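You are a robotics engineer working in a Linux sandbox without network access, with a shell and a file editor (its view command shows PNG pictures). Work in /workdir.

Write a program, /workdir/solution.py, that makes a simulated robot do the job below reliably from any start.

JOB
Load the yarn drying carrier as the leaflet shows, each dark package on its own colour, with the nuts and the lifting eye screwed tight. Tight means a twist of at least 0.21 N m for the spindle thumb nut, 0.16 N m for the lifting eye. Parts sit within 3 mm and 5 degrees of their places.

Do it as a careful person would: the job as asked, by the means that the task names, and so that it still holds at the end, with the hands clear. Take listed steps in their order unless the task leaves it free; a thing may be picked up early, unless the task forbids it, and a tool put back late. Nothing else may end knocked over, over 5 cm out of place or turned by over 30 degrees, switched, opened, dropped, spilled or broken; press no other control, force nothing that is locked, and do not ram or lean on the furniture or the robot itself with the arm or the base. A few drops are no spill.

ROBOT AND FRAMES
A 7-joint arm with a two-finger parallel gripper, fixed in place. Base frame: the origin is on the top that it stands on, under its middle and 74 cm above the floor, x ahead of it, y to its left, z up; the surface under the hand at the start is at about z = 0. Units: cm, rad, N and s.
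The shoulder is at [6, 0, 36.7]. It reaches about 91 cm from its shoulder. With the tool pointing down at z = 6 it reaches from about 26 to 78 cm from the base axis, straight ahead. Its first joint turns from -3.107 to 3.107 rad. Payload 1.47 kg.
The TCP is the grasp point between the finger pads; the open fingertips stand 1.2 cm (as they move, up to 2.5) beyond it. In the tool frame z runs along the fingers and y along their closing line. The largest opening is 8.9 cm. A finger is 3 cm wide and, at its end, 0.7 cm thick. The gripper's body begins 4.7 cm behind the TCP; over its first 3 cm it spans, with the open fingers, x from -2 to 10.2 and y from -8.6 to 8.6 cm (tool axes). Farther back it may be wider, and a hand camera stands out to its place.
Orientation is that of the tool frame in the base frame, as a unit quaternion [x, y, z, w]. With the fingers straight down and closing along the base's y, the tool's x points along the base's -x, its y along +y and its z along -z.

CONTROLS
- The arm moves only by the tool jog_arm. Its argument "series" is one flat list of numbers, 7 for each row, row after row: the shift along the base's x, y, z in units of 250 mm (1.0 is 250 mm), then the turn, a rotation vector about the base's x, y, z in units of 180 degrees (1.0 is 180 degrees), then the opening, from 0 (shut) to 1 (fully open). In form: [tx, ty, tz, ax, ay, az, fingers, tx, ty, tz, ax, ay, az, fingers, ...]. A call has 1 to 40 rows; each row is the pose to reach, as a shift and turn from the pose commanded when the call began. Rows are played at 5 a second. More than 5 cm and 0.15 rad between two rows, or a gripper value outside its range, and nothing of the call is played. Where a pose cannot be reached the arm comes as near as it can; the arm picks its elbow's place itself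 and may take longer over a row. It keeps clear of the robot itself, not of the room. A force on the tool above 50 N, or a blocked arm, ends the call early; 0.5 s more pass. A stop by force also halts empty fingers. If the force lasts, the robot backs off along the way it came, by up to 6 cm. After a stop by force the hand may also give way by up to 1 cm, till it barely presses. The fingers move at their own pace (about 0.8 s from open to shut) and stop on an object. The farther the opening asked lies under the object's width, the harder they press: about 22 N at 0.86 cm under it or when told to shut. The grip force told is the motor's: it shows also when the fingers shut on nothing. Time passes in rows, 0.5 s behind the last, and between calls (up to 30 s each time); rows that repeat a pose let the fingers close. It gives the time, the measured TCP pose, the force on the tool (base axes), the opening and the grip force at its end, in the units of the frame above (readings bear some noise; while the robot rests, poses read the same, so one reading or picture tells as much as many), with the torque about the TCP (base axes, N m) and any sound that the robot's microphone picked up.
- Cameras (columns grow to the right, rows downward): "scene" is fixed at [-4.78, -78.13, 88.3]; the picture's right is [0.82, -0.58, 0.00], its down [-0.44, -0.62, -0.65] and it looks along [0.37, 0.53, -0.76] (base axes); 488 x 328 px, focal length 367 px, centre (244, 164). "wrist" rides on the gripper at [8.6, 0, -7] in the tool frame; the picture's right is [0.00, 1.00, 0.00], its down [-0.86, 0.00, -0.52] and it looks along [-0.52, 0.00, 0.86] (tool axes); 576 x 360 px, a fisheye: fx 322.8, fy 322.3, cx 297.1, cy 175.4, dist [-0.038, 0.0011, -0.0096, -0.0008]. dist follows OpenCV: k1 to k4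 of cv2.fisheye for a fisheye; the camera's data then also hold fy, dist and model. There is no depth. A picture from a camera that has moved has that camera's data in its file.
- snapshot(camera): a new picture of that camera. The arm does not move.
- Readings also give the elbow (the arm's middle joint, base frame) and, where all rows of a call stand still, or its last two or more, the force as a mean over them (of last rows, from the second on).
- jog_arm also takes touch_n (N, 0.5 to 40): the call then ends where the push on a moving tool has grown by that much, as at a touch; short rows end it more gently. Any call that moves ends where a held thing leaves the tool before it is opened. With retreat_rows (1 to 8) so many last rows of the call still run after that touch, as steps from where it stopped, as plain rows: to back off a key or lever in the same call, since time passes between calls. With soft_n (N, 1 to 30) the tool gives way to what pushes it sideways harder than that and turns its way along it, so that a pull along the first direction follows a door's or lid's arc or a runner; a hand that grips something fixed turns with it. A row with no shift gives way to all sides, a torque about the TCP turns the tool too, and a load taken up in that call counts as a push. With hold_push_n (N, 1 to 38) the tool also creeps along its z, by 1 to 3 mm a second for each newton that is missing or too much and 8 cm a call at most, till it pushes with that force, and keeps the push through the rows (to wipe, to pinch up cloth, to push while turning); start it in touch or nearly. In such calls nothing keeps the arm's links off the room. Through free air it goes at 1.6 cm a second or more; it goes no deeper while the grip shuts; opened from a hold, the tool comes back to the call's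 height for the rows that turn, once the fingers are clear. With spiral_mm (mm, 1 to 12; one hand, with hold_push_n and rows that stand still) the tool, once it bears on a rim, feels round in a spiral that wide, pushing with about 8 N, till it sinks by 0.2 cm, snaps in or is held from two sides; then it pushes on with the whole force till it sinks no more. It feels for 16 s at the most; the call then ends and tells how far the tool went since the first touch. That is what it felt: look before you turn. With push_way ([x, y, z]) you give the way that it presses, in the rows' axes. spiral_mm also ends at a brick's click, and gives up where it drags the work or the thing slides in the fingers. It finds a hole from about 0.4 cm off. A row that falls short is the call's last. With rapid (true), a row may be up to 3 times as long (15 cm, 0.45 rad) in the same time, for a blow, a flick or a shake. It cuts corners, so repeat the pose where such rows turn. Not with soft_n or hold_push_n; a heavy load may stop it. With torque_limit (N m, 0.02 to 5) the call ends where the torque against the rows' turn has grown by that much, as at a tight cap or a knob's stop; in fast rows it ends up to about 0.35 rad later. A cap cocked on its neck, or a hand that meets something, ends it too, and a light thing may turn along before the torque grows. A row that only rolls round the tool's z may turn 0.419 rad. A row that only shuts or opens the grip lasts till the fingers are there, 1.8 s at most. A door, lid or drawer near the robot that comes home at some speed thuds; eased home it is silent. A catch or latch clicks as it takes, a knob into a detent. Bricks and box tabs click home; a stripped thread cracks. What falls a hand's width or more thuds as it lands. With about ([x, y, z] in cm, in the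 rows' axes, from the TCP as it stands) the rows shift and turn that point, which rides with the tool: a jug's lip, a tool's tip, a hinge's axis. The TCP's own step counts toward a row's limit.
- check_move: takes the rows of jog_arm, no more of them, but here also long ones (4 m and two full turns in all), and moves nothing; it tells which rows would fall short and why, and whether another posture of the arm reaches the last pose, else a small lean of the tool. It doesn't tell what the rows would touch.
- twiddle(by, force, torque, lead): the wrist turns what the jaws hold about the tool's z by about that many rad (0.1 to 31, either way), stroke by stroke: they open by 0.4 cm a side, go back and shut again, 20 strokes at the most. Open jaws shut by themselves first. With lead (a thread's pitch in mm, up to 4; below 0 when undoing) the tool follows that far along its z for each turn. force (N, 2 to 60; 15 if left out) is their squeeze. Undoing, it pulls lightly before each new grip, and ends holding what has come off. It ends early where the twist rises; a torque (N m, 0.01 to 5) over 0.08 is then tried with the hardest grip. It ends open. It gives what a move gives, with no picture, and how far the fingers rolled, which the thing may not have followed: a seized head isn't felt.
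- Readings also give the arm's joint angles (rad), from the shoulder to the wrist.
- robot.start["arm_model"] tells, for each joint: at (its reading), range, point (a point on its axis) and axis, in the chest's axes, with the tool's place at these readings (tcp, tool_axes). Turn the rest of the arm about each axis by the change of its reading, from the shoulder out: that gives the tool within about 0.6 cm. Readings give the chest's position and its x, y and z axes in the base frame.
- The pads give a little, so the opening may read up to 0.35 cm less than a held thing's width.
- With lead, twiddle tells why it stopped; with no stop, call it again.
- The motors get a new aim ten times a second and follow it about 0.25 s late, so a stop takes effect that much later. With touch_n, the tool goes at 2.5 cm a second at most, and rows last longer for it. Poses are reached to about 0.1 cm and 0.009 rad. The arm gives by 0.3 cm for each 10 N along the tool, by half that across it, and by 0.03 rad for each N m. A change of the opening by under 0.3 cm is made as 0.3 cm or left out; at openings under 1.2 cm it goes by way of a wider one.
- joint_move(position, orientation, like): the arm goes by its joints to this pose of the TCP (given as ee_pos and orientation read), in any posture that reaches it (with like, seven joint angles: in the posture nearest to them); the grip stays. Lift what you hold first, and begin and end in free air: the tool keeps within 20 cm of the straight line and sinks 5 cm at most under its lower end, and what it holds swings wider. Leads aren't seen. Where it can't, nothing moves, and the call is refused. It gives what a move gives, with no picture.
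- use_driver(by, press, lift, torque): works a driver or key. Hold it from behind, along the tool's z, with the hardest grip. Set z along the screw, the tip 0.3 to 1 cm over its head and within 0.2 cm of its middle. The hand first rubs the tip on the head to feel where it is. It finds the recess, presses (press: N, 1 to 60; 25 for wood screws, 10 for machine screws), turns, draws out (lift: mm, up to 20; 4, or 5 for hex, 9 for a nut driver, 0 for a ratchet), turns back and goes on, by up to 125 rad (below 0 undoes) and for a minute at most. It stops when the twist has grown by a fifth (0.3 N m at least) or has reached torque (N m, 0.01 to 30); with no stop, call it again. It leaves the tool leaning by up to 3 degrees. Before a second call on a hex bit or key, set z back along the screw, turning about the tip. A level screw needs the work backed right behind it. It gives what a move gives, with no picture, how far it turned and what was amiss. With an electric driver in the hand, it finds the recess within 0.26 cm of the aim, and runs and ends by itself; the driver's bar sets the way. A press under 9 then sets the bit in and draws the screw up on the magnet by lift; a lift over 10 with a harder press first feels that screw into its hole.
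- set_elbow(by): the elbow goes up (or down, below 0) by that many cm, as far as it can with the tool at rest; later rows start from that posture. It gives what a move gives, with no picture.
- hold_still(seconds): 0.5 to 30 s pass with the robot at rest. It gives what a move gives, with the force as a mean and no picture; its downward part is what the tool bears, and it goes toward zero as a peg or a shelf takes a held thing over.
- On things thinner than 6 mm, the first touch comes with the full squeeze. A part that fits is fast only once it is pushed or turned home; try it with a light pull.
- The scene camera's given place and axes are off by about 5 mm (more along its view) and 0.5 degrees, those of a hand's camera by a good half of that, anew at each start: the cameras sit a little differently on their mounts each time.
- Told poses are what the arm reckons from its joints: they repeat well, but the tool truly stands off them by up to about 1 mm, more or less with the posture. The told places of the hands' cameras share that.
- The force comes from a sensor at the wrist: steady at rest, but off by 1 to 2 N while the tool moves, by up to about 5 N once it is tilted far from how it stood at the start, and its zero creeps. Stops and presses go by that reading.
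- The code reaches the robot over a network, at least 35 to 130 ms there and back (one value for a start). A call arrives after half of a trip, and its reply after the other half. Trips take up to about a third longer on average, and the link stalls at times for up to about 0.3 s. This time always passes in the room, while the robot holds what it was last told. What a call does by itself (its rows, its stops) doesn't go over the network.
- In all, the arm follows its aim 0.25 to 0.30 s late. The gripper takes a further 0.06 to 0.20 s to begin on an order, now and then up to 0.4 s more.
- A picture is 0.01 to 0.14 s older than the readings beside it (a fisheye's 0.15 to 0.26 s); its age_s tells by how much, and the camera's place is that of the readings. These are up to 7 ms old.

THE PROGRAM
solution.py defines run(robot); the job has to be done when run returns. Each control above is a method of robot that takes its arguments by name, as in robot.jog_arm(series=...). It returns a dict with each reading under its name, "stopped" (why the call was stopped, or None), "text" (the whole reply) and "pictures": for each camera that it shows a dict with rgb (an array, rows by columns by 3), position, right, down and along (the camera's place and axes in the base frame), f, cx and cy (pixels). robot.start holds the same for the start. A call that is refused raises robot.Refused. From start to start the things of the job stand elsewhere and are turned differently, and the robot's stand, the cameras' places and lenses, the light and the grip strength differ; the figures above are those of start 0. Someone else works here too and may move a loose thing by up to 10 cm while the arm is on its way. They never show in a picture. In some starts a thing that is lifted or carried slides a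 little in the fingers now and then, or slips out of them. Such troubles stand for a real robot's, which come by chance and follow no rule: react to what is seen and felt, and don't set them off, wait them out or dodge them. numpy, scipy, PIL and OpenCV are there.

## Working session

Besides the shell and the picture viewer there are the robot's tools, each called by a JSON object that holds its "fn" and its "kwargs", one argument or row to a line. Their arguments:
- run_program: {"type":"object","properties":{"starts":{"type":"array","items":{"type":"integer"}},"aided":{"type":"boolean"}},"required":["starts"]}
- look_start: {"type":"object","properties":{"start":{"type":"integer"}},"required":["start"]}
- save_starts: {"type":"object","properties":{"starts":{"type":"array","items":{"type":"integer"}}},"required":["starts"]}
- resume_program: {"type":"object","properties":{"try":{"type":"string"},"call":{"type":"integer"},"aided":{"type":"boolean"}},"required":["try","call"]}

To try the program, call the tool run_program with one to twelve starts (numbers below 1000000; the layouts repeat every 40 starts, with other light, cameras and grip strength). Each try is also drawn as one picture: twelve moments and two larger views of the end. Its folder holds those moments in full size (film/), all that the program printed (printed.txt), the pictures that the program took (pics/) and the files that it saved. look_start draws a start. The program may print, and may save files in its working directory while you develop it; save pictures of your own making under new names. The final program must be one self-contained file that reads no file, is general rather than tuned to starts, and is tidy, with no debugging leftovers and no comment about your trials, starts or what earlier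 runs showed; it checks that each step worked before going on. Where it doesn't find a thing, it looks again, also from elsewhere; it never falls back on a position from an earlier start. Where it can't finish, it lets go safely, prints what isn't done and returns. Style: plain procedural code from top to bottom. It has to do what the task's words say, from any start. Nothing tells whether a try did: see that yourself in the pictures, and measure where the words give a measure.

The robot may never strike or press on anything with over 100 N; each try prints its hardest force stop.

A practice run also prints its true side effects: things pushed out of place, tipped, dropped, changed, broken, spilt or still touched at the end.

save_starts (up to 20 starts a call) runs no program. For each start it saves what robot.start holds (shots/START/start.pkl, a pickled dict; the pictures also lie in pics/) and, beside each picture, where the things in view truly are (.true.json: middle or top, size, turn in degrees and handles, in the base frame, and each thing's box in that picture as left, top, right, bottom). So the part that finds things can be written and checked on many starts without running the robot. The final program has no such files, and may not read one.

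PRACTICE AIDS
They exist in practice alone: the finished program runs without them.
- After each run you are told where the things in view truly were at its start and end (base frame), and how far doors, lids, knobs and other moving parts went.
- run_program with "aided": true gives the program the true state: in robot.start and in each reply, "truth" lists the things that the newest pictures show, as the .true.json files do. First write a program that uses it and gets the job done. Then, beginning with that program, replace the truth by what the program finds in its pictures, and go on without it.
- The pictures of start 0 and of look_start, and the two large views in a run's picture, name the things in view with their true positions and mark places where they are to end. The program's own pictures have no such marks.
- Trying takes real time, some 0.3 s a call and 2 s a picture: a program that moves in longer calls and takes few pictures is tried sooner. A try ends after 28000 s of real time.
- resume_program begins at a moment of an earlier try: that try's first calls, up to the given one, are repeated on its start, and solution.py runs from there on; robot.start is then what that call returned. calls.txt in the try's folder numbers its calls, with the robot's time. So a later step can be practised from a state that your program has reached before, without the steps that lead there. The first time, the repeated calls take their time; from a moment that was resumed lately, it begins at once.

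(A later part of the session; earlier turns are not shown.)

```bash
cd /workdir; cat dev/k2.py dev/k2b.py
```

```text
# ---------------------------------------------------------------- seeing

CAMERA = {"mount": np.zeros(6), "white": np.full(3, 180.0)}  # both are measured on the first pictures
# Colours: least and greatest hue in degrees, saturation, and brightness against the table's.
COLOURS = {"red": (345, 371, 0.45, 1, 0.2, 9), "pink": (305, 348, 0.17, 0.55, 0.3, 9), "orange": (12, 36, 0.45, 1, 0.3, 9),
           "yellow": (38, 64, 0.45, 1, 0.3, 9), "brass": (20, 60, 0.25, 1, 0.25, 9), "green": (105, 162, 0.35, 1, 0.15, 9),
           "blue": (216, 250, 0.52, 1, 0.15, 9), "white": (0, 360, 0, 0.16, 0.4, 9), "steel": (0, 360, 0, 0.27, 0.3, 9),
           "dark": (0, 360, 0, 0.4, 0, 0.68), "tray": (190, 222, 0.17, 0.5, 0.4, 9),
           "green ring": (105, 162, 0.13, 1, 0.15, 9), "blue ring": (216, 255, 0.13, 1, 0.15, 9),
           "red ring": (340, 375, 0.13, 1, 0.2, 9), "table": (0, 360, 0, 0.12, 0.8, 1.3)}


def camera(pic, mount=None):
    mount = CAMERA["mount"] if mount is None else mount
    axes = np.array([pic["right"], pic["down"], pic["along"]])
    return pic["position"] + mount[:3] @ axes, cv2.Rodrigues(mount[3:])[0] @ axes


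def bent(pic, angle):
    return 1 + sum(k * angle ** (2 * i + 2) for i, k in enumerate(pic["dist"]))


def project(pic, points, mount=None):
    eye, axes = camera(pic, mount)
    v = (points - eye) @ axes.T
    off = np.hypot(v[..., 0], v[..., 1]) + 1e-9
    angle = np.minimum(np.arctan2(off, v[..., 2]), 1.35)
    return v[..., :2] * (angle * bent(pic, angle) / off)[..., None] * [pic["f"], pic["fy"]] + [pic["cx"], pic["cy"]]


def rays(pic, pixels):
    flat = (pixels - np.array([pic["cx"], pic["cy"]])) / [pic["f"], pic["fy"]]
    angle = length(flat)
    for _ in range(8):
        angle = length(flat) / bent(pic, angle)
    return np.concatenate([unit(flat) * np.sin(angle)[..., None], np.cos(angle)[..., None]], -1) @ camera(pic)[1]


def sample(pic, pixels):
    """Colours at a table of pixels, with the table top as white."""
    u, v = np.moveaxis(pixels.astype(np.float32), -1, 0)
    colours = cv2.remap(pic["rgb"].astype(np.float32), u, v, cv2.INTER_LINEAR, borderMode=cv2.BORDER_REPLICATE)
    return colours / CAMERA["white"].astype(np.float32)


def table_colour(pics):
    pixels = np.concatenate([pic["rgb"][::4, ::4].reshape(-1, 3) for pic in pics]).astype(float)
    bright = pixels.mean(1) > np.percentile(pixels.mean(1), 55)
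    return np.median(pixels[bright & (np.ptp(pixels, axis=1) < 0.25 * pixels.max(1))], 0)


def coloured(colours, name):
    hue, sat, bright = np.moveaxis(cv2.cvtColor(colours, cv2.COLOR_RGB2HSV), -1, 0)
    h0, h1, s0, s1, b0, b1 = COLOURS[name]
    return ((hue - h0) % 360 <= h1 - h0) & (sat >= s0) & (sat <= s1) & (bright >= b0) & (bright <= b1)


def in_sight(pic, points):
    """Which points lie in the picture and not behind the fingers or the balls listed as hiding things."""
    pixels, eye = project(pic, points), camera(pic)[0]
    inside = ((pixels > 3) & (pixels < np.array(pic["rgb"].shape[1::-1]) - 4)).all(-1)
    balls = pic["hiders"]
    way, far = unit(points - eye), length(points - eye)
    along = way @ (balls[:, :3] - eye).T
    behind = (length(balls[:, :3] - eye) ** 2 - along ** 2 < balls[:, 3] ** 2) & (along < far[..., None])
    return inside & ~behind.any(-1)


def masked(pic, balls):
    return dict(pic, hiders=np.concatenate([pic["hiders"], np.reshape(balls, (-1, 4))]))


def around(centre, radius, count=32):
    angle = np.arange(count) * 2 * np.pi / count
    return centre + radius * np.stack([np.cos(angle), np.sin(angle), 0 * angle], -1)


def share(pic, points, name):
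    """The share of the visible points that have a colour."""
    seen = in_sight(pic, points)
    return (coloured(sample(pic, project(pic, points)[None]), name)[0] & seen).sum() / max(seen.sum(), len(seen) / 2)


def busy(pic, points):
    """How much of an edge lies at each of a table of points, from 0 to 1."""
    smooth = cv2.GaussianBlur(np.sqrt(pic["rgb"] / CAMERA["white"] + 0.05).astype(np.float32), (0, 0), 0.9)
    slope = length(np.concatenate([cv2.Sobel(smooth, -1, *d) for d in ((1, 0), (0, 1))], 2))
    u, v = np.moveaxis(project(pic, points).astype(np.float32), -1, 0)
    return np.clip(cv2.remap(slope, u, v, cv2.INTER_LINEAR) / 0.15 - 0.5, 0, 1)


def plan_view(pic, centre, half, step):
    """The picture as a map of the level plane through centre, and the place of each of its pixels."""
    ticks = np.arange(-half, half, step)
    grid = centre + np.stack([*np.meshgrid(ticks, ticks), np.zeros((len(ticks),) * 2)], -1)
    return sample(pic, project(pic, grid)), grid


def circles(pic, z, radii):
    """Places on the level z round which edges of all these radii run, the clearest first."""
    eye, axes = camera(pic)
    depth = eye[2] - z
    step = np.clip(depth / 330, 0.06, 0.13)
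    view, grid = plan_view(pic, eye + axes[2] * depth / -axes[2, 2], min(1.3 * depth, 50), step)
    view = cv2.GaussianBlur(view, (0, 0), 0.8)
    gx, gy = cv2.Sobel(view, -1, 1, 0) / 8, cv2.Sobel(view, -1, 0, 1) / 8
    power = (gx * gx + gy * gy).sum(2) + 0.0004
    field = (gx * gx - gy * gy).sum(2) / power, 2 * (gx * gy).sum(2) / power
    ticks = np.arange(-int(max(radii) / step) - 3, int(max(radii) / step) + 4)
    x, y = np.meshgrid(ticks, ticks)
    bands = [np.exp(-(np.hypot(x, y) - r / step) ** 2 / 2) for r in radii]
    band, angle = sum(b / b.sum() for b in bands) / len(radii), 2 * np.arctan2(y, x)
    score = sum(cv2.filter2D(f, -1, (band * wave(angle)).astype(np.float32)) for f, wave in zip(field, (np.cos, np.sin)))
    peak = (score > 0.36) & (score >= cv2.dilate(score, np.ones((15, 15))))
    return [(grid[peak][i], score[peak][i]) for i in np.argsort(-score[peak])[:40]]


def rim(radius, z, side=0, tube=0.0, count=40):
    """Edge rows for a circle: point, tangent, outward direction, rounding, and the side that shows it (0: both)."""
    out = around(np.zeros(3), 1.0, count)
    return np.column_stack([radius * out + z * UP, np.cross(UP, out), out, np.full(count, tube), np.full(count, side)])


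def flanks(radius, low, high, count):
    """Edge rows for the two outlines of a cylinder."""
    return np.array([[0, 0, z, *UP, 0, 0, 0, s * radius, 0] for z in np.linspace(low, high, count) for s in (1, -1)])


def edge_points(pic, model, place, turn):
    """Where a part's edges lie as seen in a picture, their tangents, and which of them face the camera."""
    points, tangent, out = (model[:, i:i + 3] @ turn.swapaxes(-1, -2) for i in (0, 3, 6))
    way = place + points - camera(pic)[0]
    across = unit(np.cross(tangent, way))
    across *= np.where((across * out).sum(-1) < 0, -1, 1)[..., None]
    return place + points + across * model[:, 9:10], tangent, model[:, 10] * (way * out).sum(-1) <= 0


def edge_share(pic, model, places, turns, gap=1.0):
    """For each of many poses of a part, how much of its outline lies on edges in the picture."""
    points, tangent, facing = edge_points(pic, model, places[..., None, :], turns)
    pixels, seen = project(pic, points), facing & in_sight(pic, points)
    normal = gap * unit(project(pic, points + 0.05 * tangent) - pixels)[..., ::-1] * [-1, 1]
    step = length(np.sqrt(sample(pic, pixels + normal) + 0.05) - np.sqrt(sample(pic, pixels - normal) + 0.05))
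    return (step / (step + 0.06) * seen).sum(1) / np.maximum(seen.sum(1), len(model) / 3)


def match_edges(pic, model, place, turn, window):
    """Search across each predicted edge; gives the rows seen, the edges' pixels, normals and strengths."""
    points, tangent, facing = edge_points(pic, model, place, turn)
    rows = np.flatnonzero(facing & in_sight(pic, points))
    if len(rows) < 4:
        return rows[:0], np.zeros((0, 2)), np.zeros((0, 2)), np.zeros(0)
    pixels = project(pic, points[rows])
    along = unit(project(pic, points[rows] + 0.05 * tangent[rows]) - pixels)
    normal = along[:, ::-1] * [-1, 1]
    steps = np.arange(-2 * window - 2, 2 * window + 2.01, 0.5)
    line = pixels[:, None] + steps[:, None] * normal[:, None]
    colours = np.sqrt(sum(sample(pic, line + s * along[:, None]) for s in (-1, 0, 1)) / 3 + 0.05)
    slope = length(cv2.GaussianBlur(colours[:, 2:] - colours[:, :-2], (5, 1), 1.0))
    ridge = (slope[:, 1:-1] >= slope[:, :-2]) & (slope[:, 1:-1] >= slope[:, 2:])
    best = np.argmax(ridge * slope[:, 1:-1] * np.exp(-(steps[2:-2] / window) ** 2 / 2), 1) + 1
    before, top, after = (slope[np.arange(len(rows)), best + k] for k in (-1, 0, 1))
    shift = steps[best + 1] + np.clip(0.25 * (after - before) / (2 * top - before - after + 1e-9), -0.5, 0.5)
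    return rows, pixels + shift[:, None] * normal, normal, np.clip(top / 0.05, 0, 1)


def fit(pics, model, place, turn, give, windows=(3, 2, 1.2)):
    """Lay a part's edges on the pictures. give: how far it may be off along the base's axes and about its own.

    Gives the place, the axes, and the share of the edges in sight that were found where they belong."""
    give = np.maximum(give, 1e-4)

    def pose(x):
        return place + x[:3] * give[:3], turn @ cv2.Rodrigues(x[3:] * give[3:])[0]

    def misses(x):
        return np.concatenate([((project(pic, edge_points(pic, model[rows], *pose(x))[0]) - pixels) * normal).sum(1)
                               for pic, (rows, pixels, normal, _) in zip(pics, matches)])

    x = np.zeros(6)
    for window in windows:
        matches = [match_edges(pic, model, *pose(x), window) for pic in pics]
        strength = np.concatenate([m[3] for m in matches])
        if len(strength) < 12:
            return place, turn, 0.0
        for _ in range(4):
            miss = misses(x)
            jac = np.stack([(misses(x + d) - miss) / 1e-3 for d in 1e-3 * np.eye(6)], 1)
            weight = strength / (1 + (2 * miss / window) ** 2) ** 2
            x = x - np.linalg.solve(jac.T * weight @ jac + np.eye(6), jac.T * weight @ miss + x)
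    return *pose(x), (strength * np.exp(-misses(x) ** 2 / 2)).mean()


def shifted(model, by):
    return model + np.concatenate([by, np.zeros(8)])


# The lifting eye, about the middle of its ring: z runs up the rod, y through the ring.
RING_Z = 17.85  # over the rod's foot
RING = np.array([[np.sin(a), 0, np.cos(a)] for a in np.linspace(-2.5, 2.5, 22)])
RING_EDGES = np.concatenate([np.column_stack([1.61 * RING, np.cross([0, 1, 0], RING), RING, np.full(22, tube), np.zeros(22)])
                             for tube in (0.48, -0.48)] + [rim(0.78, -2.85, 1, count=16)])
ROD_EDGES = np.concatenate([flanks(0.56, -13, -4, 4), flanks(0.86, -17.2, -15, 3), rim(0.9, -14.35, 1, count=24),
                            rim(0.6, -14.25, 1, count=16), rim(0.87, -RING_Z, 1, count=24)])
# Each kind of part, about its foot: its size, its middle, the edges that it shows, and the radii of those on its top.
SHAPES = {
    "package": dict(height=5.8, radius=2.85, middle=2.9, tops=[1.6], edges=np.concatenate([
        rim(1.65, 5.85, -1), rim(1.6, 5.48, 1), rim(0.83, 5.7, count=24), rim(2.3, 5.08, -1, 0.5), rim(2.28, 0.85, 1, 0.5),
        flanks(2.85, 1.5, 4.5, 8)])),
    "spacer": dict(height=1.2, radius=2.43, middle=0.6, tops=[2.4, 0.9], edges=np.concatenate([
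        rim(2.33, 1.25, -1), rim(0.87, 1.1, count=30), rim(2.41, 0.22, 1)])),
    "plate": dict(height=1.2, radius=2.62, middle=0.6, tops=[2.55, 1.35, 0.8], edges=np.concatenate([
        rim(2.25, 0.74, -1, 0.3), rim(1.4, 1.3, count=30), rim(0.88, 1.27, count=30), rim(2.3, 0.26, 1, 0.3)])),
    "nut": dict(height=1.7, radius=1.55, middle=0.85, tops=[0.65], edges=np.concatenate([rim(0.59, 1.85), rim(0.42, 1.8, count=24)])),
    "seat": dict(height=0.0, radius=3.4, middle=0.0, tops=[3.4, 2.0], edges=np.concatenate([rim(3.4, 0), rim(2.0, 0, count=30)])),
    "eye": dict(height=RING_Z + 2.1, radius=2.1, middle=RING_Z, tops=[], edges=shifted(RING_EDGES, RING_Z * UP))}
DISC_Z, SEAT_Z = 2.7, 3.0  # the carrier's top with the rings on it, and the bosses that bear the packages
DARK, PALE = ("green", "blue", "red"), ("yellow", "white", "pink")  # by spindle, counter-clockwise from above


def recognise(pic, kind, top):
    """The name of the part whose top is centred there, if the colours round it suit the kind."""
    if kind == "package":
        shares = {name: share(pic, around(top - 0.4 * UP, 2.25), name) for name in DARK + PALE}
        name = max(shares, key=shares.get)
        return name if shares[name] > 0.55 and share(pic, around(top, 1.3), "dark") > 0.6 else None
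    if kind == "seat":
        shares = {name: share(pic, around(top, 2.7), name + " ring") for name in DARK}
        name = max(shares, key=shares.get)
        return name if shares[name] > 0.55 and share(pic, around(top, 3.9), name + " ring") < 0.4 else None
    bands = {"spacer": [(1.3, "orange"), (2.0, "orange")], "plate": [(1.1, "steel"), (2.0, "steel")],
             "nut": [(0.5, "brass"), (1.05, "dark")]}[kind]
    return kind if min(share(pic, around(top, radius), name) for radius, name in bands) > 0.5 else None


def sightings(pic, kind, floor):
    """The upright parts of one kind that stand at about that height in a picture."""
    shape, found = SHAPES[kind], []
    for top, score in circles(pic, floor + shape["height"], shape["tops"]):
        name = recognise(pic, kind, top)
        sight_line = np.linspace(top, pic["position"], 60)
        if name and not ((sight_line > STAND_LOW) & (sight_line < STAND_HIGH)).all(1).any():
            place, _, quality = fit([pic], shape["edges"], top - shape["height"] * UP, np.eye(3), [1, 1, 0.3, 0, 0, 0])
            if quality > 0.6:
                found.append(dict(kind=kind, name=name, place=place, merit=score * (quality - 0.5), pic=pic,
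                                  pixel=project(pic, place + shape["height"] * UP)))
    return found


def grouped(found):
    """The sightings of each part put together, the best seen part first."""
    groups = []
    for one in sorted(found, key=lambda s: -s["merit"]):
        same = [g for g in groups if (g[0]["kind"], g[0]["name"]) == (one["kind"], one["name"])
                and length(g[0]["place"] - one["place"]) < 2.4]
        if same:
            same[0].append(one)
        else:
            groups.append([one])
    return sorted(groups, key=lambda g: -sum(s["merit"] for s in g))


def calibrate(groups):
    """Find how the camera sits on its mount, so that the sightings of each part agree."""
    groups = [g for g in groups if len(g) > 1 and sum(s["merit"] for s in g) > 0.3]
    tops = np.array([g[0]["place"] + SHAPES[g[0]["kind"]]["height"] * UP for g in groups]).reshape(-1, 3)
    seat = np.array([g[0]["kind"] == "seat" for g in groups], bool)
    levels = np.array([SHAPES[g[0]["kind"]]["height"] for g in groups]) + np.where(seat, DISC_Z, 0.4)
    spread = np.array([0.3] * 3 + [0.006] * 3)

    def misses(x):
        points = x[6:].reshape(-1, 3)
        off = [project(s["pic"], p, x[:6] * spread) - s["pixel"] for g, p in zip(groups, points) for s in g]
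        return np.concatenate([np.ravel(off) / 0.5, x[:6] / 2, (points[:, 2] - levels) / np.where(seat, 0.05, 0.4)])

    first = np.concatenate([CAMERA["mount"] / spread, tops.ravel()])
    CAMERA["mount"] = least_squares(misses, first, loss="soft_l1", max_nfev=25).x[:6] * spread


def locate(group):
    """The place of a part that its sightings agree on."""
    height = SHAPES[group[0]["kind"]]["height"]
    lhs, rhs = np.diag([0, 0, 0.03]), 0.03 * (group[0]["place"][2] + height) * UP
    for one in group:
        eye, ray = camera(one["pic"])[0], rays(one["pic"], one["pixel"])
        across = (np.eye(3) - np.outer(ray, ray)) * one["merit"] * (60 / length(one["place"] - eye)) ** 2
        lhs, rhs = lhs + across, rhs + across @ eye
    return np.linalg.solve(lhs, rhs) - height * UP


def blobs(pic, name, least, most):
    """Rays to the patches of one colour, and the angle that each spans."""
    mask = coloured(pic["rgb"].astype(np.float32) / CAMERA["white"].astype(np.float32), name)
    _, _, stats, middles = cv2.connectedComponentsWithStats(mask.astype(np.uint8))
    keep = (stats[:, 4] > least) & (stats[:, 4] < most)
    return rays(pic, middles[keep]), stats[keep, 2:4].max(1) / pic["f"]


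def crossings(pics, name, small, large, wanted):
    """Points above the table where patches of that colour and size are seen from two sides, the best agreed first."""
    lines = [(camera(pic)[0], ray, span) for pic in pics for ray, span in zip(*blobs(pic, name, 25, 20000))]
    points = []
    for i, (a, u, span) in enumerate(lines):
        for b, v, other_span in lines[:i]:
            if length(a - b) > 4 and u @ v < 0.99:
                s, t = np.linalg.lstsq(np.column_stack([u, -v]), b - a, rcond=None)[0]
                if length(a + s * u - b - t * v) < 0.9 and all(small < w < large for w in (s * span, t * other_span)):
                    points.append((a + s * u + b + t * v) / 2)
    points, found = np.array([p for p in points if p[2] > 0 and wanted(p)]).reshape(-1, 3), []
    while len(points) and len(found) < 8:
        near = length(points[:, None] - points) < 1.5
        best = near[np.argmax(near.sum(1))]
        found.append(np.median(points[best], 0))
        points = points[~best]
    return found


def nearest(pics, point):
    """The pictures that show a point from nearest by."""
    return sorted((pic for pic in pics if in_sight(pic, point[None])[0]), key=lambda pic: length(pic["position"] - point))[:5]


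def fit_eye(pics, place, turn, give, floor):
    """Lay the eye on the pictures: first its ring, then the way that its rod points, then all of it."""
    place, turn, _ = fit(pics, RING_EDGES, place, turn, give, (6, 4, 3, 2))
    steps = [np.linspace(-1.5 * g, 1.5 * g, 2 * int(g / 0.007) + 1) for g in give[3:5]]
    swings = np.stack([*np.meshgrid(*steps), np.zeros((len(steps[1]), len(steps[0])))], -1).reshape(-1, 3)
    turns = turn @ Rotation.from_rotvec(swings).as_matrix()
    score = sum(edge_share(pic, ROD_EDGES, place, turns) for pic in pics) - (place[2] - RING_Z * turns[:, 2, 2] < floor)
    return fit(pics, np.concatenate([RING_EDGES, ROD_EDGES]), place, turns[np.argmax(score)], give, (2, 1.5, 1.2))


def eye_in(pics, yarn):
    """The lifting eye, standing, leaning or lying, or None. yarn: the middles of things that are yellow too."""
    yellow = np.concatenate([1.61 * RING, [[x, 0, -2.5] for x in (-0.4, 0, 0.4)] * 2])
    bare = np.concatenate([2.8 * RING[::2], [[0, 0, 0]] * 4, [[0, 0, -4.4]] * 2])
    headings, rolls = (g.ravel() for g in np.meshgrid(np.arange(36) * np.pi / 18, np.arange(12) * np.pi / 12))
    rings = []
    for point in crossings(pics, "yellow", 3.0, 8.0, lambda p: p[2] < 23 and all(length(p - other) > 3.4 for other in yarn)):
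        lean = 0.0 if point[2] > 16.3 else np.arccos((point[2] - 1.4) / 16.5)
        turns = rz(headings) @ ry(lean) @ rz(rolls)
        places = point + 0.4 * turns[:, :, 2]
        seen = nearest(pics, point)
        score = sum(sign * coloured(sample(pic, project(pic, places[:, None] + spots @ turns.transpose(0, 2, 1))), "yellow").mean(1)
                    for pic in seen for sign, spots in ((1, yellow), (-1, bare))) / max(len(seen), 1)
        give = [1, 1, 1] + [0.15 if lean else 0.02] * 2 + [0.3]
        for i in np.argsort(-score)[:4] if seen else []:
            if score[i] > 0.25:
                place, turn, quality = fit(seen, RING_EDGES, places[i], turns[i], give, (6, 4, 3, 2, 1.2))
                rings.append((quality + score[i], place, turn, seen, give))
    if not rings:
        return None
    _, place, turn, seen, give = max(rings, key=lambda ring: ring[0])
    place, turn, quality = fit_eye(seen, place, turn, give, 0.6 if turn[2, 2] < 0.5 else -0.6)
    if quality < 0.42 or place[2] < 0:
        return None
    return dict(kind="eye", name="eye", place=place - RING_Z * turn[:, 2], turn=turn, pics=seen)


# Round parts from any side, about the middle of their widest part, which is that high over the foot.
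WAIST = {"package": 2.9, "spacer": 0.6, "nut": 1.15}
OUTLINES = {kind: shifted(SHAPES[kind]["edges"], -WAIST[kind] * UP) for kind in ("package", "spacer")}
OUTLINES["nut"] = np.concatenate([flanks(1.45, -0.3, 0.3, 4), rim(1.42, 0.55, -1, count=24), rim(1.42, -0.55, 1, count=24)])
# Their bands of colour: radius, height, the way that they face along the axis (0 is outward), and colour (None is the yarn's).
BANDS = {"package": [(2.85, z, 0, None) for z in (-1.7, 0, 1.7)]
         + [(r, s * z, s, colour) for s in (1, -1) for r, z, colour in ((2.15, 2.65, None), (1.35, 2.9, "dark"))],
         "spacer": [(2.4, 0, 0, "orange")] + [(r, 0.6 * s, s, "orange") for s in (1, -1) for r in (1.2, 2.1)],
         "nut": [(0.47, 0.65, 1, "brass"), (1.0, 0.55, 1, "dark"), (1.35, 0, 0, "dark"), (1.3, -0.55, -1, "dark"),
                 (1.05, -0.85, 0, "brass"), (0.55, -1.15, -1, "brass"), (0.85, -1.15, -1, "brass")]}


def likeness(pics, kind, name, centres, turns, unseen=0.0):
    """For each of many poses of a round part, how well the pictures show its colours and its outline.

    unseen is what a colour counts for that lies out of sight."""
    hits, seen, outline, out = {}, {}, 0, around(np.zeros(3), 1.0, 14)
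    for pic in pics:
        from_below = ((pic["position"] - centres) * turns[:, :, 2]).sum(1) < 0
        outline += edge_share(pic, OUTLINES[kind], centres, turns @ ry(np.pi * from_below)) / len(pics)
        for radius, z, facing, colour in BANDS[kind]:
            points = centres[:, None] + (radius * out + z * UP) @ turns.transpose(0, 2, 1)
            normals = (facing * UP + (not facing) * out) @ turns.transpose(0, 2, 1)
            weight = np.maximum((normals * unit(pic["position"] - points)).sum(2) - 0.15, 0) * in_sight(pic, points)
            hits[colour] = hits.get(colour, unseen) + (weight * coloured(sample(pic, project(pic, points)), colour or name)).sum(1)
            seen[colour] = seen.get(colour, 1) + weight.sum(1)
    return outline * np.prod([0.1 + 0.9 * hits[colour] / seen[colour] for colour in hits], 0)


def fit_tumbled(pics, kind, name, waist, axis, spread, swing):
    """Breed poses of a round part about a first guess; gives the likest one as a part, with its likeness."""
    chance, centres, axes = np.random.default_rng(0), waist[None], axis[None]
    for step in 0.72 ** np.arange(9):
        parents = chance.integers(len(centres), size=500 if step == 1 else 200)
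        noise = chance.normal(size=(3, len(parents), 3))
        swung = unit(axes[parents] + (swing if step == 1 else step * min(swing, 0.7)) * noise[0])
        pivots = WAIST[kind] * np.sign(noise[1, :, :1]) * (noise[1, :, 1:2] > 0) * (step < 1)
        centres = np.concatenate([centres, centres[parents] + step * spread * noise[2] + pivots * (axes[parents] - swung)])
        axes = np.concatenate([axes, swung])
        turns = rz(heading(axes)) @ ry(np.arccos(np.clip(axes[:, 2], -1, 1)))
        score = likeness(pics, kind, name, centres, turns)
        best = np.argsort(-score)[:int(5 + 25 * step)]
        centres, axes = centres[best], axes[best]
        if step < 0.5 and score.max() < 0.25:
            break
    turn = turns[best[0]] @ ry(np.pi * (kind != "nut" and axes[0, 2] < 0))
    return dict(kind=kind, name=name, place=centres[0] - WAIST[kind] * turn[:, 2], turn=turn, pics=pics, likeness=score.max())


def tumbled_in(pics, kind, name, taken):
    """Round parts that lean, lie or stand on their heads, away from the places that are taken; the likest first."""
    marks = {"nut": [("dark", 1.8, 4.4), ("brass", 0.6, 2.6)], "spacer": [("orange", 3.5, 6.5)]}.get(kind, [(name, 4.5, 9.5)])
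    found = []
    for colour, small, large in marks + [("dark", 1.8, 4.4)] * (name == "white"):
        spread = SHAPES[kind]["radius"] * (0.7 if kind == "package" and colour == "dark" else 0.3)
        for point in crossings(pics, colour, small, large, lambda p: p[2] < 7.5 and length((taken - p)[:, :2]).min() > 2.6):
            seen = nearest(pics, point)
            if len(seen) > 1:
                found.append(fit_tumbled(seen, kind, name, point, UP, spread, 9.0))
    return sorted((part for part in found if part["likeness"] > 0.42), key=lambda part: -part["likeness"])
```

```bash
cd /workdir; cat dev/k3.py dev/k4.py
```

```text
# ---------------------------------------------------------------- moving

NOW = {}  # the latest readings, the opening last asked for, and the correction of the hand camera


def note(reply):
    NOW.update(place=np.array(reply["ee_pos"]), turn=Rotation.from_quat(reply["orientation"]).as_matrix(),
               q=np.array(reply["joint angles"]), width=reply["width"], force=np.array(reply["wrist_force"]))
    return reply


def rows_through(stops, width, stride):
    """Rows that lead from the present pose through the stops, each a place and the tool's axes, as far as one call goes."""
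    rows, place, turn = [], NOW["place"], NOW["turn"]
    for next_place, next_turn in stops:
        swing = Rotation.from_matrix(next_turn @ turn.T).as_rotvec()
        count = int(max(length(next_place - place) / stride, length(swing) / 0.13)) + 1
        for s in np.arange(1, count + 1) / count:
            turned = Rotation.from_rotvec(s * swing) * Rotation.from_matrix(turn @ NOW["turn"].T)
            rows += [*(place + s * (next_place - place) - NOW["place"]) / 25, *turned.as_rotvec() / np.pi, width / 8.9]
        place, turn = next_place, next_turn
    return [float(x) for x in rows[:7 * 40]]


def in_reach(robot, stops):
    return "fall short" not in robot.check_move(series=rows_through(stops, NOW["opening"], 4.0))["text"]


def jog(robot, stops, width=None, stride=4.0, **options):
    """Move through the stops; tells whether the last one was reached without a stop."""
    NOW["opening"] = NOW["opening"] if width is None else min(width, 8.9)
    reply = note(robot.jog_arm(series=rows_through(stops, NOW["opening"], stride), **options))
    return not reply["stopped"] and length(NOW["place"] - stops[-1][0]) < 0.5


def set_fingers(robot, width):
    NOW["opening"] = min(width, 8.9)
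    note(robot.jog_arm(series=[0.0] * 6 + [float(NOW["opening"] / 8.9)]))


def line_costs(starts, goals, posts, load):
    """The length of straight joint-space lines plus their worst cost; a tool that sinks or swings wide is ruled out too."""
    s = np.linspace(0, 1, 17)[1:-1, None, None]
    q = starts + s * (goals - starts)
    a, b, tcp = frames(starts)[2], frames(goals)[2], frames(q)[2]
    astray = (tcp[..., 2] < np.minimum(a[:, 2], b[:, 2]) - 4) | (length(tcp - a - s * (b - a)) > 19)
    worst = (strain(q.reshape(-1, 7), NOW["width"], posts, load).reshape(astray.shape) + 100 * astray).max(0)
    return worst + abs(goals - starts).max(1)


def detour(start, goal, posts, load, seed):
    """One or two postures in between, with the arm more upright, and then the goal; none if no such way is found."""
    chance = np.random.default_rng(seed)
    vias = start + chance.random((300, 1)) * (goal - start)
    vias += chance.random((300, 1)) * ([0, 0, 0, 1.9, 0, 1.25, 0] - vias) * [0, 1, 0, 1, 1, 1, 0] + 0.35 * chance.normal(size=(300, 7))
    vias = vias[(strain(vias, NOW["width"], posts, load) < 1) & (frames(vias)[2][:, 2] > frames(np.array([start, goal]))[2][:, 2].min())]
    if not len(vias):
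        return []
    out, home = line_costs(start[None], vias, posts, load), line_costs(vias, goal[None], posts, load)
    if (out + home).min() < 100:
        return [vias[np.argmin(out + home)], goal]
    first, second = (chance.choice(np.flatnonzero(cost < cost.min() + 50), 400) for cost in (out, home))
    cost = out[first] + line_costs(vias[first], vias[second], posts, load) + home[second]
    return [vias[first[cost.argmin()]], vias[second[cost.argmin()]], goal] if cost.min() < 100 else []


def swing_to(robot, q, splits=2):
    """Go to a posture by the joints; a move that is refused is tried in halves."""
    _, _, place, turn = frames(q)
    try:
        reply = note(robot.joint_move(position=place.tolist(), like=q.tolist(),
                                      orientation=Rotation.from_matrix(turn).as_quat().tolist()))
    except robot.Refused:
        return splits > 0 and swing_to(robot, (NOW["q"] + q) / 2, splits - 1) and swing_to(robot, q, splits - 1)
    return not reply["stopped"] and length(NOW["place"] - place) < 1.0


def carry_to(robot, q, posts, load):
    """Go to a posture; a load is taken along the tool's way at an even pace where jogging can follow that way."""
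    _, _, places, turns = frames(np.linspace(NOW["q"], q, int(abs(q - NOW["q"]).max() / 0.1) + 2)[1:])
    if len(load) and sweep(NOW["q"][None], places[:, None], turns[:, None], NOW["width"], posts, load)[1][0] < 100:
        stops = list(zip(places, turns))
        if all(jog(robot, stops[i:i + 8], stride=4.5) for i in range(0, len(stops), 8)) and abs(NOW["q"] - q).max() < 0.15:
            return True
    return swing_to(robot, q)


def travel(robot, goal, posts, load=()):
    """Go by the joints to a posture at travelling height, straight or by a detour."""
    if line_costs(NOW["q"][None], goal[None], posts, load)[0] < 100 and carry_to(robot, goal, posts, load):
        return True
    for seed in range(3):
        stops = detour(NOW["q"], goal, posts, load, seed)
        if stops and all(carry_to(robot, q, posts, load) for q in stops):
            return True
    return False


def snap(robot):
    """A picture from the hand at rest, with the balls that hide things in it."""
    note(robot.hold_still(seconds=0.5))
    pic = robot.snapshot(camera="wrist")["pictures"]["wrist"]
    pic = dict(pic, **{key: np.array(pic[key], float) for key in ("position", "right", "down", "along")})
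    return dict(pic, hiders=placed(finger_balls(NOW["width"]) + [0, 0, 0, 0.2], NOW["place"], NOW["turn"]))


def view(robot, target, side, posts):
    """Bring the hand camera high over a spot of the table, looking straight down; side picks the way round."""
    out = np.subtract(target[:2], SHOULDER[:2])
    yaws = np.arctan2(out[1], out[0]) + side * np.array([1.2, 1.5, 0.9, 2.0, 0.4])
    turns = pointing_down(yaws, 0.545)
    spots = [*(SHOULDER[:2] + unit(out) * np.clip(length(out), 30, 62)), 45] - rz(yaws) @ [6, 0, 0]
    q, index = postures(spots - turns @ [8.6, 0, -7], turns, 0.1)
    if not len(q):
        return False
    cost = strain(q, NOW["width"], posts) + 0.5 * index + 0.2 * abs(q - NOW["q"]).max(1) + 0.5 * abs(q[:, 2]) + 4 * flipped(q)
    return any(travel(robot, q[i], posts) for i in np.argsort(cost)[:12:4] if cost[i] < 100)


# ---------------------------------------------------------------- what is on the table

# The leaflet's steps in their order: the spindle (3 is the centre stud), and the part's kind and name.
STEPS = [(index, kind, names[index] if names else kind)
         for kind, names in (("package", DARK), ("spacer", ()), ("package", PALE), ("plate", ()), ("nut", ()))
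         for index in range(3)] + [(3, "eye", "eye")]
SPINDLES, TIPS = np.vstack([around(np.zeros(3), 6.5, 3), np.zeros(3)]), (18.3, 18.3, 18.3, 4.4)
YAWS = np.arange(24) * np.pi / 12
PARTS = []  # the loose parts: kind, name, the place of the foot, axes, and the pictures that show them best
SURVEY = []  # the latest pictures of the whole table
SPOTS = []  # free places to put something down
CARRIER = {}  # its place and axes, and the heading of the ring once the eye is on
STACKS = ([], [], [], [])  # the kinds of the parts on each spindle, from below


def spindle(index, z=0.0):
    return CARRIER["place"] + CARRIER["turn"] @ SPINDLES[index] + z * UP


def stack_top(kinds):
    return SEAT_Z + sum(SHAPES[kind]["height"] for kind in kinds)


def middle(part):
    return part["place"] + SHAPES[part["kind"]]["middle"] * part["turn"][:, 2]


def standing(part):
    return part["turn"][2, 2] > (0.5 if part["kind"] == "eye" else 0.94)


def on_stud(eye):
    return bool(CARRIER) and standing(eye) and length((middle(eye) - spindle(3))[:2]) < 4


def balls_of(part):
    if part["kind"] == "eye":
        balls = [[*p, 0.6] for p in 1.61 * RING[::3]] + [[0, 0, z, 1.0] for z in np.linspace(-16.75, -2.75, 8)]
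        return placed(np.array(balls), middle(part), part["turn"])
    return np.array([[*middle(part), SHAPES[part["kind"]]["radius"]]])


def posts_of(part):
    if part["kind"] == "eye":
        return [[x, y, r + 0.4, z + r] for x, y, z, r in balls_of(part)]
    shape, upright = SHAPES[part["kind"]], abs(part["turn"][2, 2])
    lean, (x, y, z) = np.sqrt(max(1 - upright ** 2, 0)), middle(part)
    return [[x, y, np.hypot(shape["radius"], lean * shape["height"] / 2), z + upright * shape["height"] / 2 + lean * shape["radius"]]]


def obstacles(but_part=None, but_spindle=None, felt=0.0):
    """All that stands on the table, as upright posts. The loose parts count as lower by felt, where touch is to find them."""
    posts = [[*SHOULDER[:2], 1, 1]] + [[x, y, r, top - felt] for part in PARTS if part is not but_part for x, y, r, top in posts_of(part)]
    if CARRIER:
        posts.append([*CARRIER["place"][:2], 10.5, SEAT_Z])
        for i in set(range(3)) - {but_spindle}:
            posts += [[*spindle(i)[:2], 2.85, stack_top(STACKS[i][:4])], [*spindle(i)[:2], 1.55 if "nut" in STACKS[i] else 0.75, TIPS[i] + 0.4]]
        if STACKS[3] and but_spindle != 3:
            posts.append([*spindle(3)[:2], 2.1, stack_top(STACKS[3]) + 0.6])
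    return np.array(posts)


def stack_balls():
    return [[*spindle(i, z), 2.7] for i in range(3) if STACKS[i] for z in np.arange(4.5, stack_top(STACKS[i][:4]) - 1.4, 1.35)]


def spindle_edges(index):
    """The edges at the top of a spindle and of what is on it, about the spindle's axis."""
    kinds = STACKS[index]
    edges = [shifted(SHAPES[kinds[-1]]["edges"], stack_top(kinds[:-1]) * UP) if kinds else rim(2.0, DISC_Z)]
    if len(kinds) < 3:
        edges.append(flanks(0.75, stack_top(kinds) + 1, 16.0, 12))
    edges.append(flanks(0.4, 17.3, 18.1, 4) if len(kinds) < 5 else shifted(SHAPES["plate"]["edges"], stack_top(kinds[:3]) * UP)[:40])
    return np.concatenate(edges)


def fit_carrier(pics, place, turn, swing=0.1, wide=()):
    edges = [rim(10.5, DISC_Z, -1, count=60)]
    edges += [shifted(np.concatenate([rim(3.4, DISC_Z, count=60), spindle_edges(i)]), SPINDLES[i]) for i in range(3)]
    return fit(pics, np.concatenate(edges), place, turn, [1, 1, 0, 0, 0, swing], (*wide, 5, 3, 2, 1.2))


def table_grid(z):
    return np.stack([*np.meshgrid(TICKS, TICKS), np.full(ROOM.shape, z)], -1)


def well_seen(pic, grid):
    cells = length(grid - camera(pic)[0]) < 56
    cells[cells] = in_sight(pic, grid[cells])
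    return cells


def find_carrier(pics):
    """Look for three coloured rings that lie as the carrier's do; tells whether they were found."""
    grid, guesses = table_grid(DISC_Z), []
    hits, views = np.zeros((3,) + grid.shape[:2], np.float32), np.full(grid.shape[:2], 0.5, np.float32)
    for pic in pics:
        colours, seen = sample(pic, project(pic, grid)), well_seen(pic, grid)
        hits += [coloured(colours, name + " ring") & seen for name in DARK]
        views += seen
    reach = np.hypot(*np.meshgrid(*[np.arange(-10, 11) / 2] * 2))
    band, margin = (reach > 2.1) & (reach < 3.3), reach > 4.2
    rings = [cv2.filter2D(h / views, -1, band / band.sum() - margin / margin.sum() / 2) for h in hits]
    for yaw in np.arange(48) * np.pi / 24:
        steps = np.round(SPINDLES @ rz(yaw).T * 2).astype(int)
        score = np.min([np.roll(ring, (-dy, -dx), (0, 1)) for ring, (dx, dy, _) in zip(rings, steps)], 0)
        guesses.append((score.max(), grid.reshape(-1, 3)[score.argmax()] * [1, 1, 0], rz(yaw)))
    fits = [fit_carrier(pics, place, turn) for _, place, turn in sorted(guesses, key=lambda g: -g[0])[:3]]
    place, turn, quality = max(fits, key=lambda f: f[2])
    if quality > 0.4:
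        CARRIER.update(place=place, turn=turn)
    return quality > 0.4


def plain(pic, points):
    """Which of a table of points show bare table or tray."""
    colours = sample(pic, project(pic, points))
    return (busy(pic, points) < 0.3) & (coloured(colours, "tray") | coloured(colours, "table"))


def depth_in(cells):
    """How far inside a region each cell of the map lies."""
    return 0.5 * cv2.distanceTransform(cells.astype(np.uint8), cv2.DIST_L2, 5)


def wide_part(cells, radius):
    """What discs of that radius can cover of a region."""
    return depth_in(depth_in(cells) <= radius) <= radius


def bare_ground(pics):
    grid = table_grid(0.25)
    seen = [well_seen(pic, grid) for pic in pics]
    return sum(plain(pic, grid) & cells for pic, cells in zip(pics, seen)) > 0.6 * sum(seen) + 0.5


def map_ground(bare):
    """Note where things may stand that are no part of the job."""
    clear, grid = wide_part(bare, 3.0), table_grid(0.0)[..., :2]
    for spot, radius in [(SHOULDER, 24), (CARRIER["place"], 15)] + [(ball, 9) for part in PARTS for ball in balls_of(part)]:
        clear |= length(grid - spot[:2]) < radius
    unknown = wide_part(~clear, 3.5)
    ROOM[:] = depth_in(~unknown) - depth_in(unknown)


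def free_spots(bare):
    """Bare places within easy reach, clear of the carrier but not far from it, the best first."""
    grid, room, spots = table_grid(0.25), depth_in(bare), []
    apart, out = length(grid - CARRIER["place"]), length((grid - SHOULDER)[..., :2])
    merit = 20 + np.minimum(room, 5.5) + 0.1 * np.minimum(ROOM, 18) - 0.08 * abs(out - 46) - 0.12 * apart
    merit *= (room > 3.7) * (apart > 22) * (out > 28) * (out < 66)
    while len(spots) < 6 and merit.max() > 0:
        spots.append(grid.reshape(-1, 3)[merit.argmax()])
        merit[length(grid - spots[-1]) < 9] = 0
    return spots


def missing():
    """The names of the parts that are still to be loaded but have not been seen."""
    names = [name for _, _, name in STEPS[sum(map(len, STACKS)):]]
    for part in PARTS:
        if part["name"] in names:
            names.remove(part["name"])
    return names


def yellow_yarn():
    return [middle(part) for part in PARTS if part["name"] == "yellow"] + ([spindle(0, 13.5)] if len(STACKS[0]) > 2 else [])


def vetted(nut, pics):
    """A nut's brass ring alone may deceive: gives the nut as all of it looks, upright or tumbled, or None."""
    waist = nut["place"] + WAIST["nut"] * UP
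    pics = nearest([masked(pic, stack_balls()) for pic in pics], waist) or nut["pics"]
    upright, free = (fit_tumbled(pics, "nut", "nut", waist, UP, spread, swing) for spread, swing in ((0.2, 0.02), (0.4, 9.0)))
    if free["turn"][2, 2] < 0.85 and free["likeness"] > max(upright["likeness"] + 0.1, 0.42):
        return free
    return nut if upright["likeness"] > 0.15 else None


def list_parts(pics, groups):
    PARTS.clear()
    for group in groups:
        kind, name = group[0]["kind"], group[0]["name"]
        if kind != "seat" and name in missing() and sum(one["merit"] for one in group) > 0.17:
            place = locate(group)
            floor = 0.5 * (share(group[0]["pic"], around(place, SHAPES[kind]["radius"] + 1.2), "tray") > 0.4)
            if abs(place[2] - floor) < 0.9:
                place[2] = floor
            steepest = min(group, key=lambda one: length((camera(one["pic"])[0] - place)[:2]) - 20 * one["merit"])
            part = dict(kind=kind, name=name, place=place, turn=np.eye(3), pics=[steepest["pic"]])
            PARTS.extend(filter(None, [vetted(part, pics) if kind == "nut" else part]))
    eye = eye_in(pics, yellow_yarn())
    if eye and not on_stud(eye):
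        PARTS.append(eye)


def list_tumbled(kind, name):
    """Search the survey for a round part that does not stand upright, and list it."""
    taken = np.array([spindle(index) for index in range(3)] + [middle(part) for part in PARTS])
    if kind in BANDS:
        PARTS.extend(tumbled_in([masked(pic, stack_balls()) for pic in SURVEY], kind, name, taken)[:1])


def ring_of_views(radius, first, last, count):
    """Spots round the robot, out with the hand one way round and back with it the other way."""
    angles = np.linspace(first, last, count)
    return [(SHOULDER + rz(a) @ [radius, 0, 0], side) for side, some in ((-1, angles[::2]), (1, angles[::-2])) for a in some]


def pictures_from(robot, views):
    return [snap(robot) for target, side in views if view(robot, target, side, obstacles())]


def survey(robot):
    """Look the table over from above and list what is on it; looks from more places as long as something is missing."""
    pics, found, carrier_seen = [], [], False
    for views in (ring_of_views(45, -1.4, 1.2, 8), None, ring_of_views(62, -1.5, 1.4, 8), ring_of_views(30, -1.8, 1.8, 6)):
        if views is None:
            heaps = [[middle(p) for p in PARTS if (p["kind"] in ("package", "eye")) == large] for large in (False, True)]
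            views = [(np.mean(heap, 0), side) for heap in heaps if heap for side in (1, -1)]
        elif carrier_seen and not missing():
            break
        fresh = pictures_from(robot, views)
        if not fresh:
            continue
        if not pics and not any(STACKS):
            CAMERA["white"] = table_colour(fresh)
        pics += fresh
        carrier_seen = carrier_seen or (any(STACKS) and find_carrier(pics))
        found += [one for pic in fresh for kind in SHAPES if kind != "eye"
                  for one in sightings(masked(pic, stack_balls()), kind, DISC_Z if kind == "seat" else 0.4)]
        if not any(STACKS):
            calibrate(grouped(found))
            carrier_seen = find_carrier(pics)
        list_parts(pics, grouped(found))
    if carrier_seen:
        SURVEY[:], bare = pics, bare_ground(pics)
        map_ground(bare)
        SPOTS[:] = free_spots(bare)
    return carrier_seen


def inspect_eye(robot, eye):
    """Look at the eye from four sides and place it anew; tells whether it is still about."""
    centre = middle(eye) if standing(eye) else eye["place"] + 7 * eye["turn"][:, 2]
    offsets = around(np.zeros(3), 9 if standing(eye) else 13, 4) @ rz(heading(eye["turn"][:, 2])).T
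    pics = pictures_from(robot, [(centre + offset, side) for offset, side in zip(offsets, (1, 1, -1, -1))])
    seen = eye_in(pics, yellow_yarn())
    if seen:
        eye.update(seen)
        SPOTS[:] = (free_spots(bare_ground(pics))[:3] + SPOTS)[:6]
    return seen is not None
```

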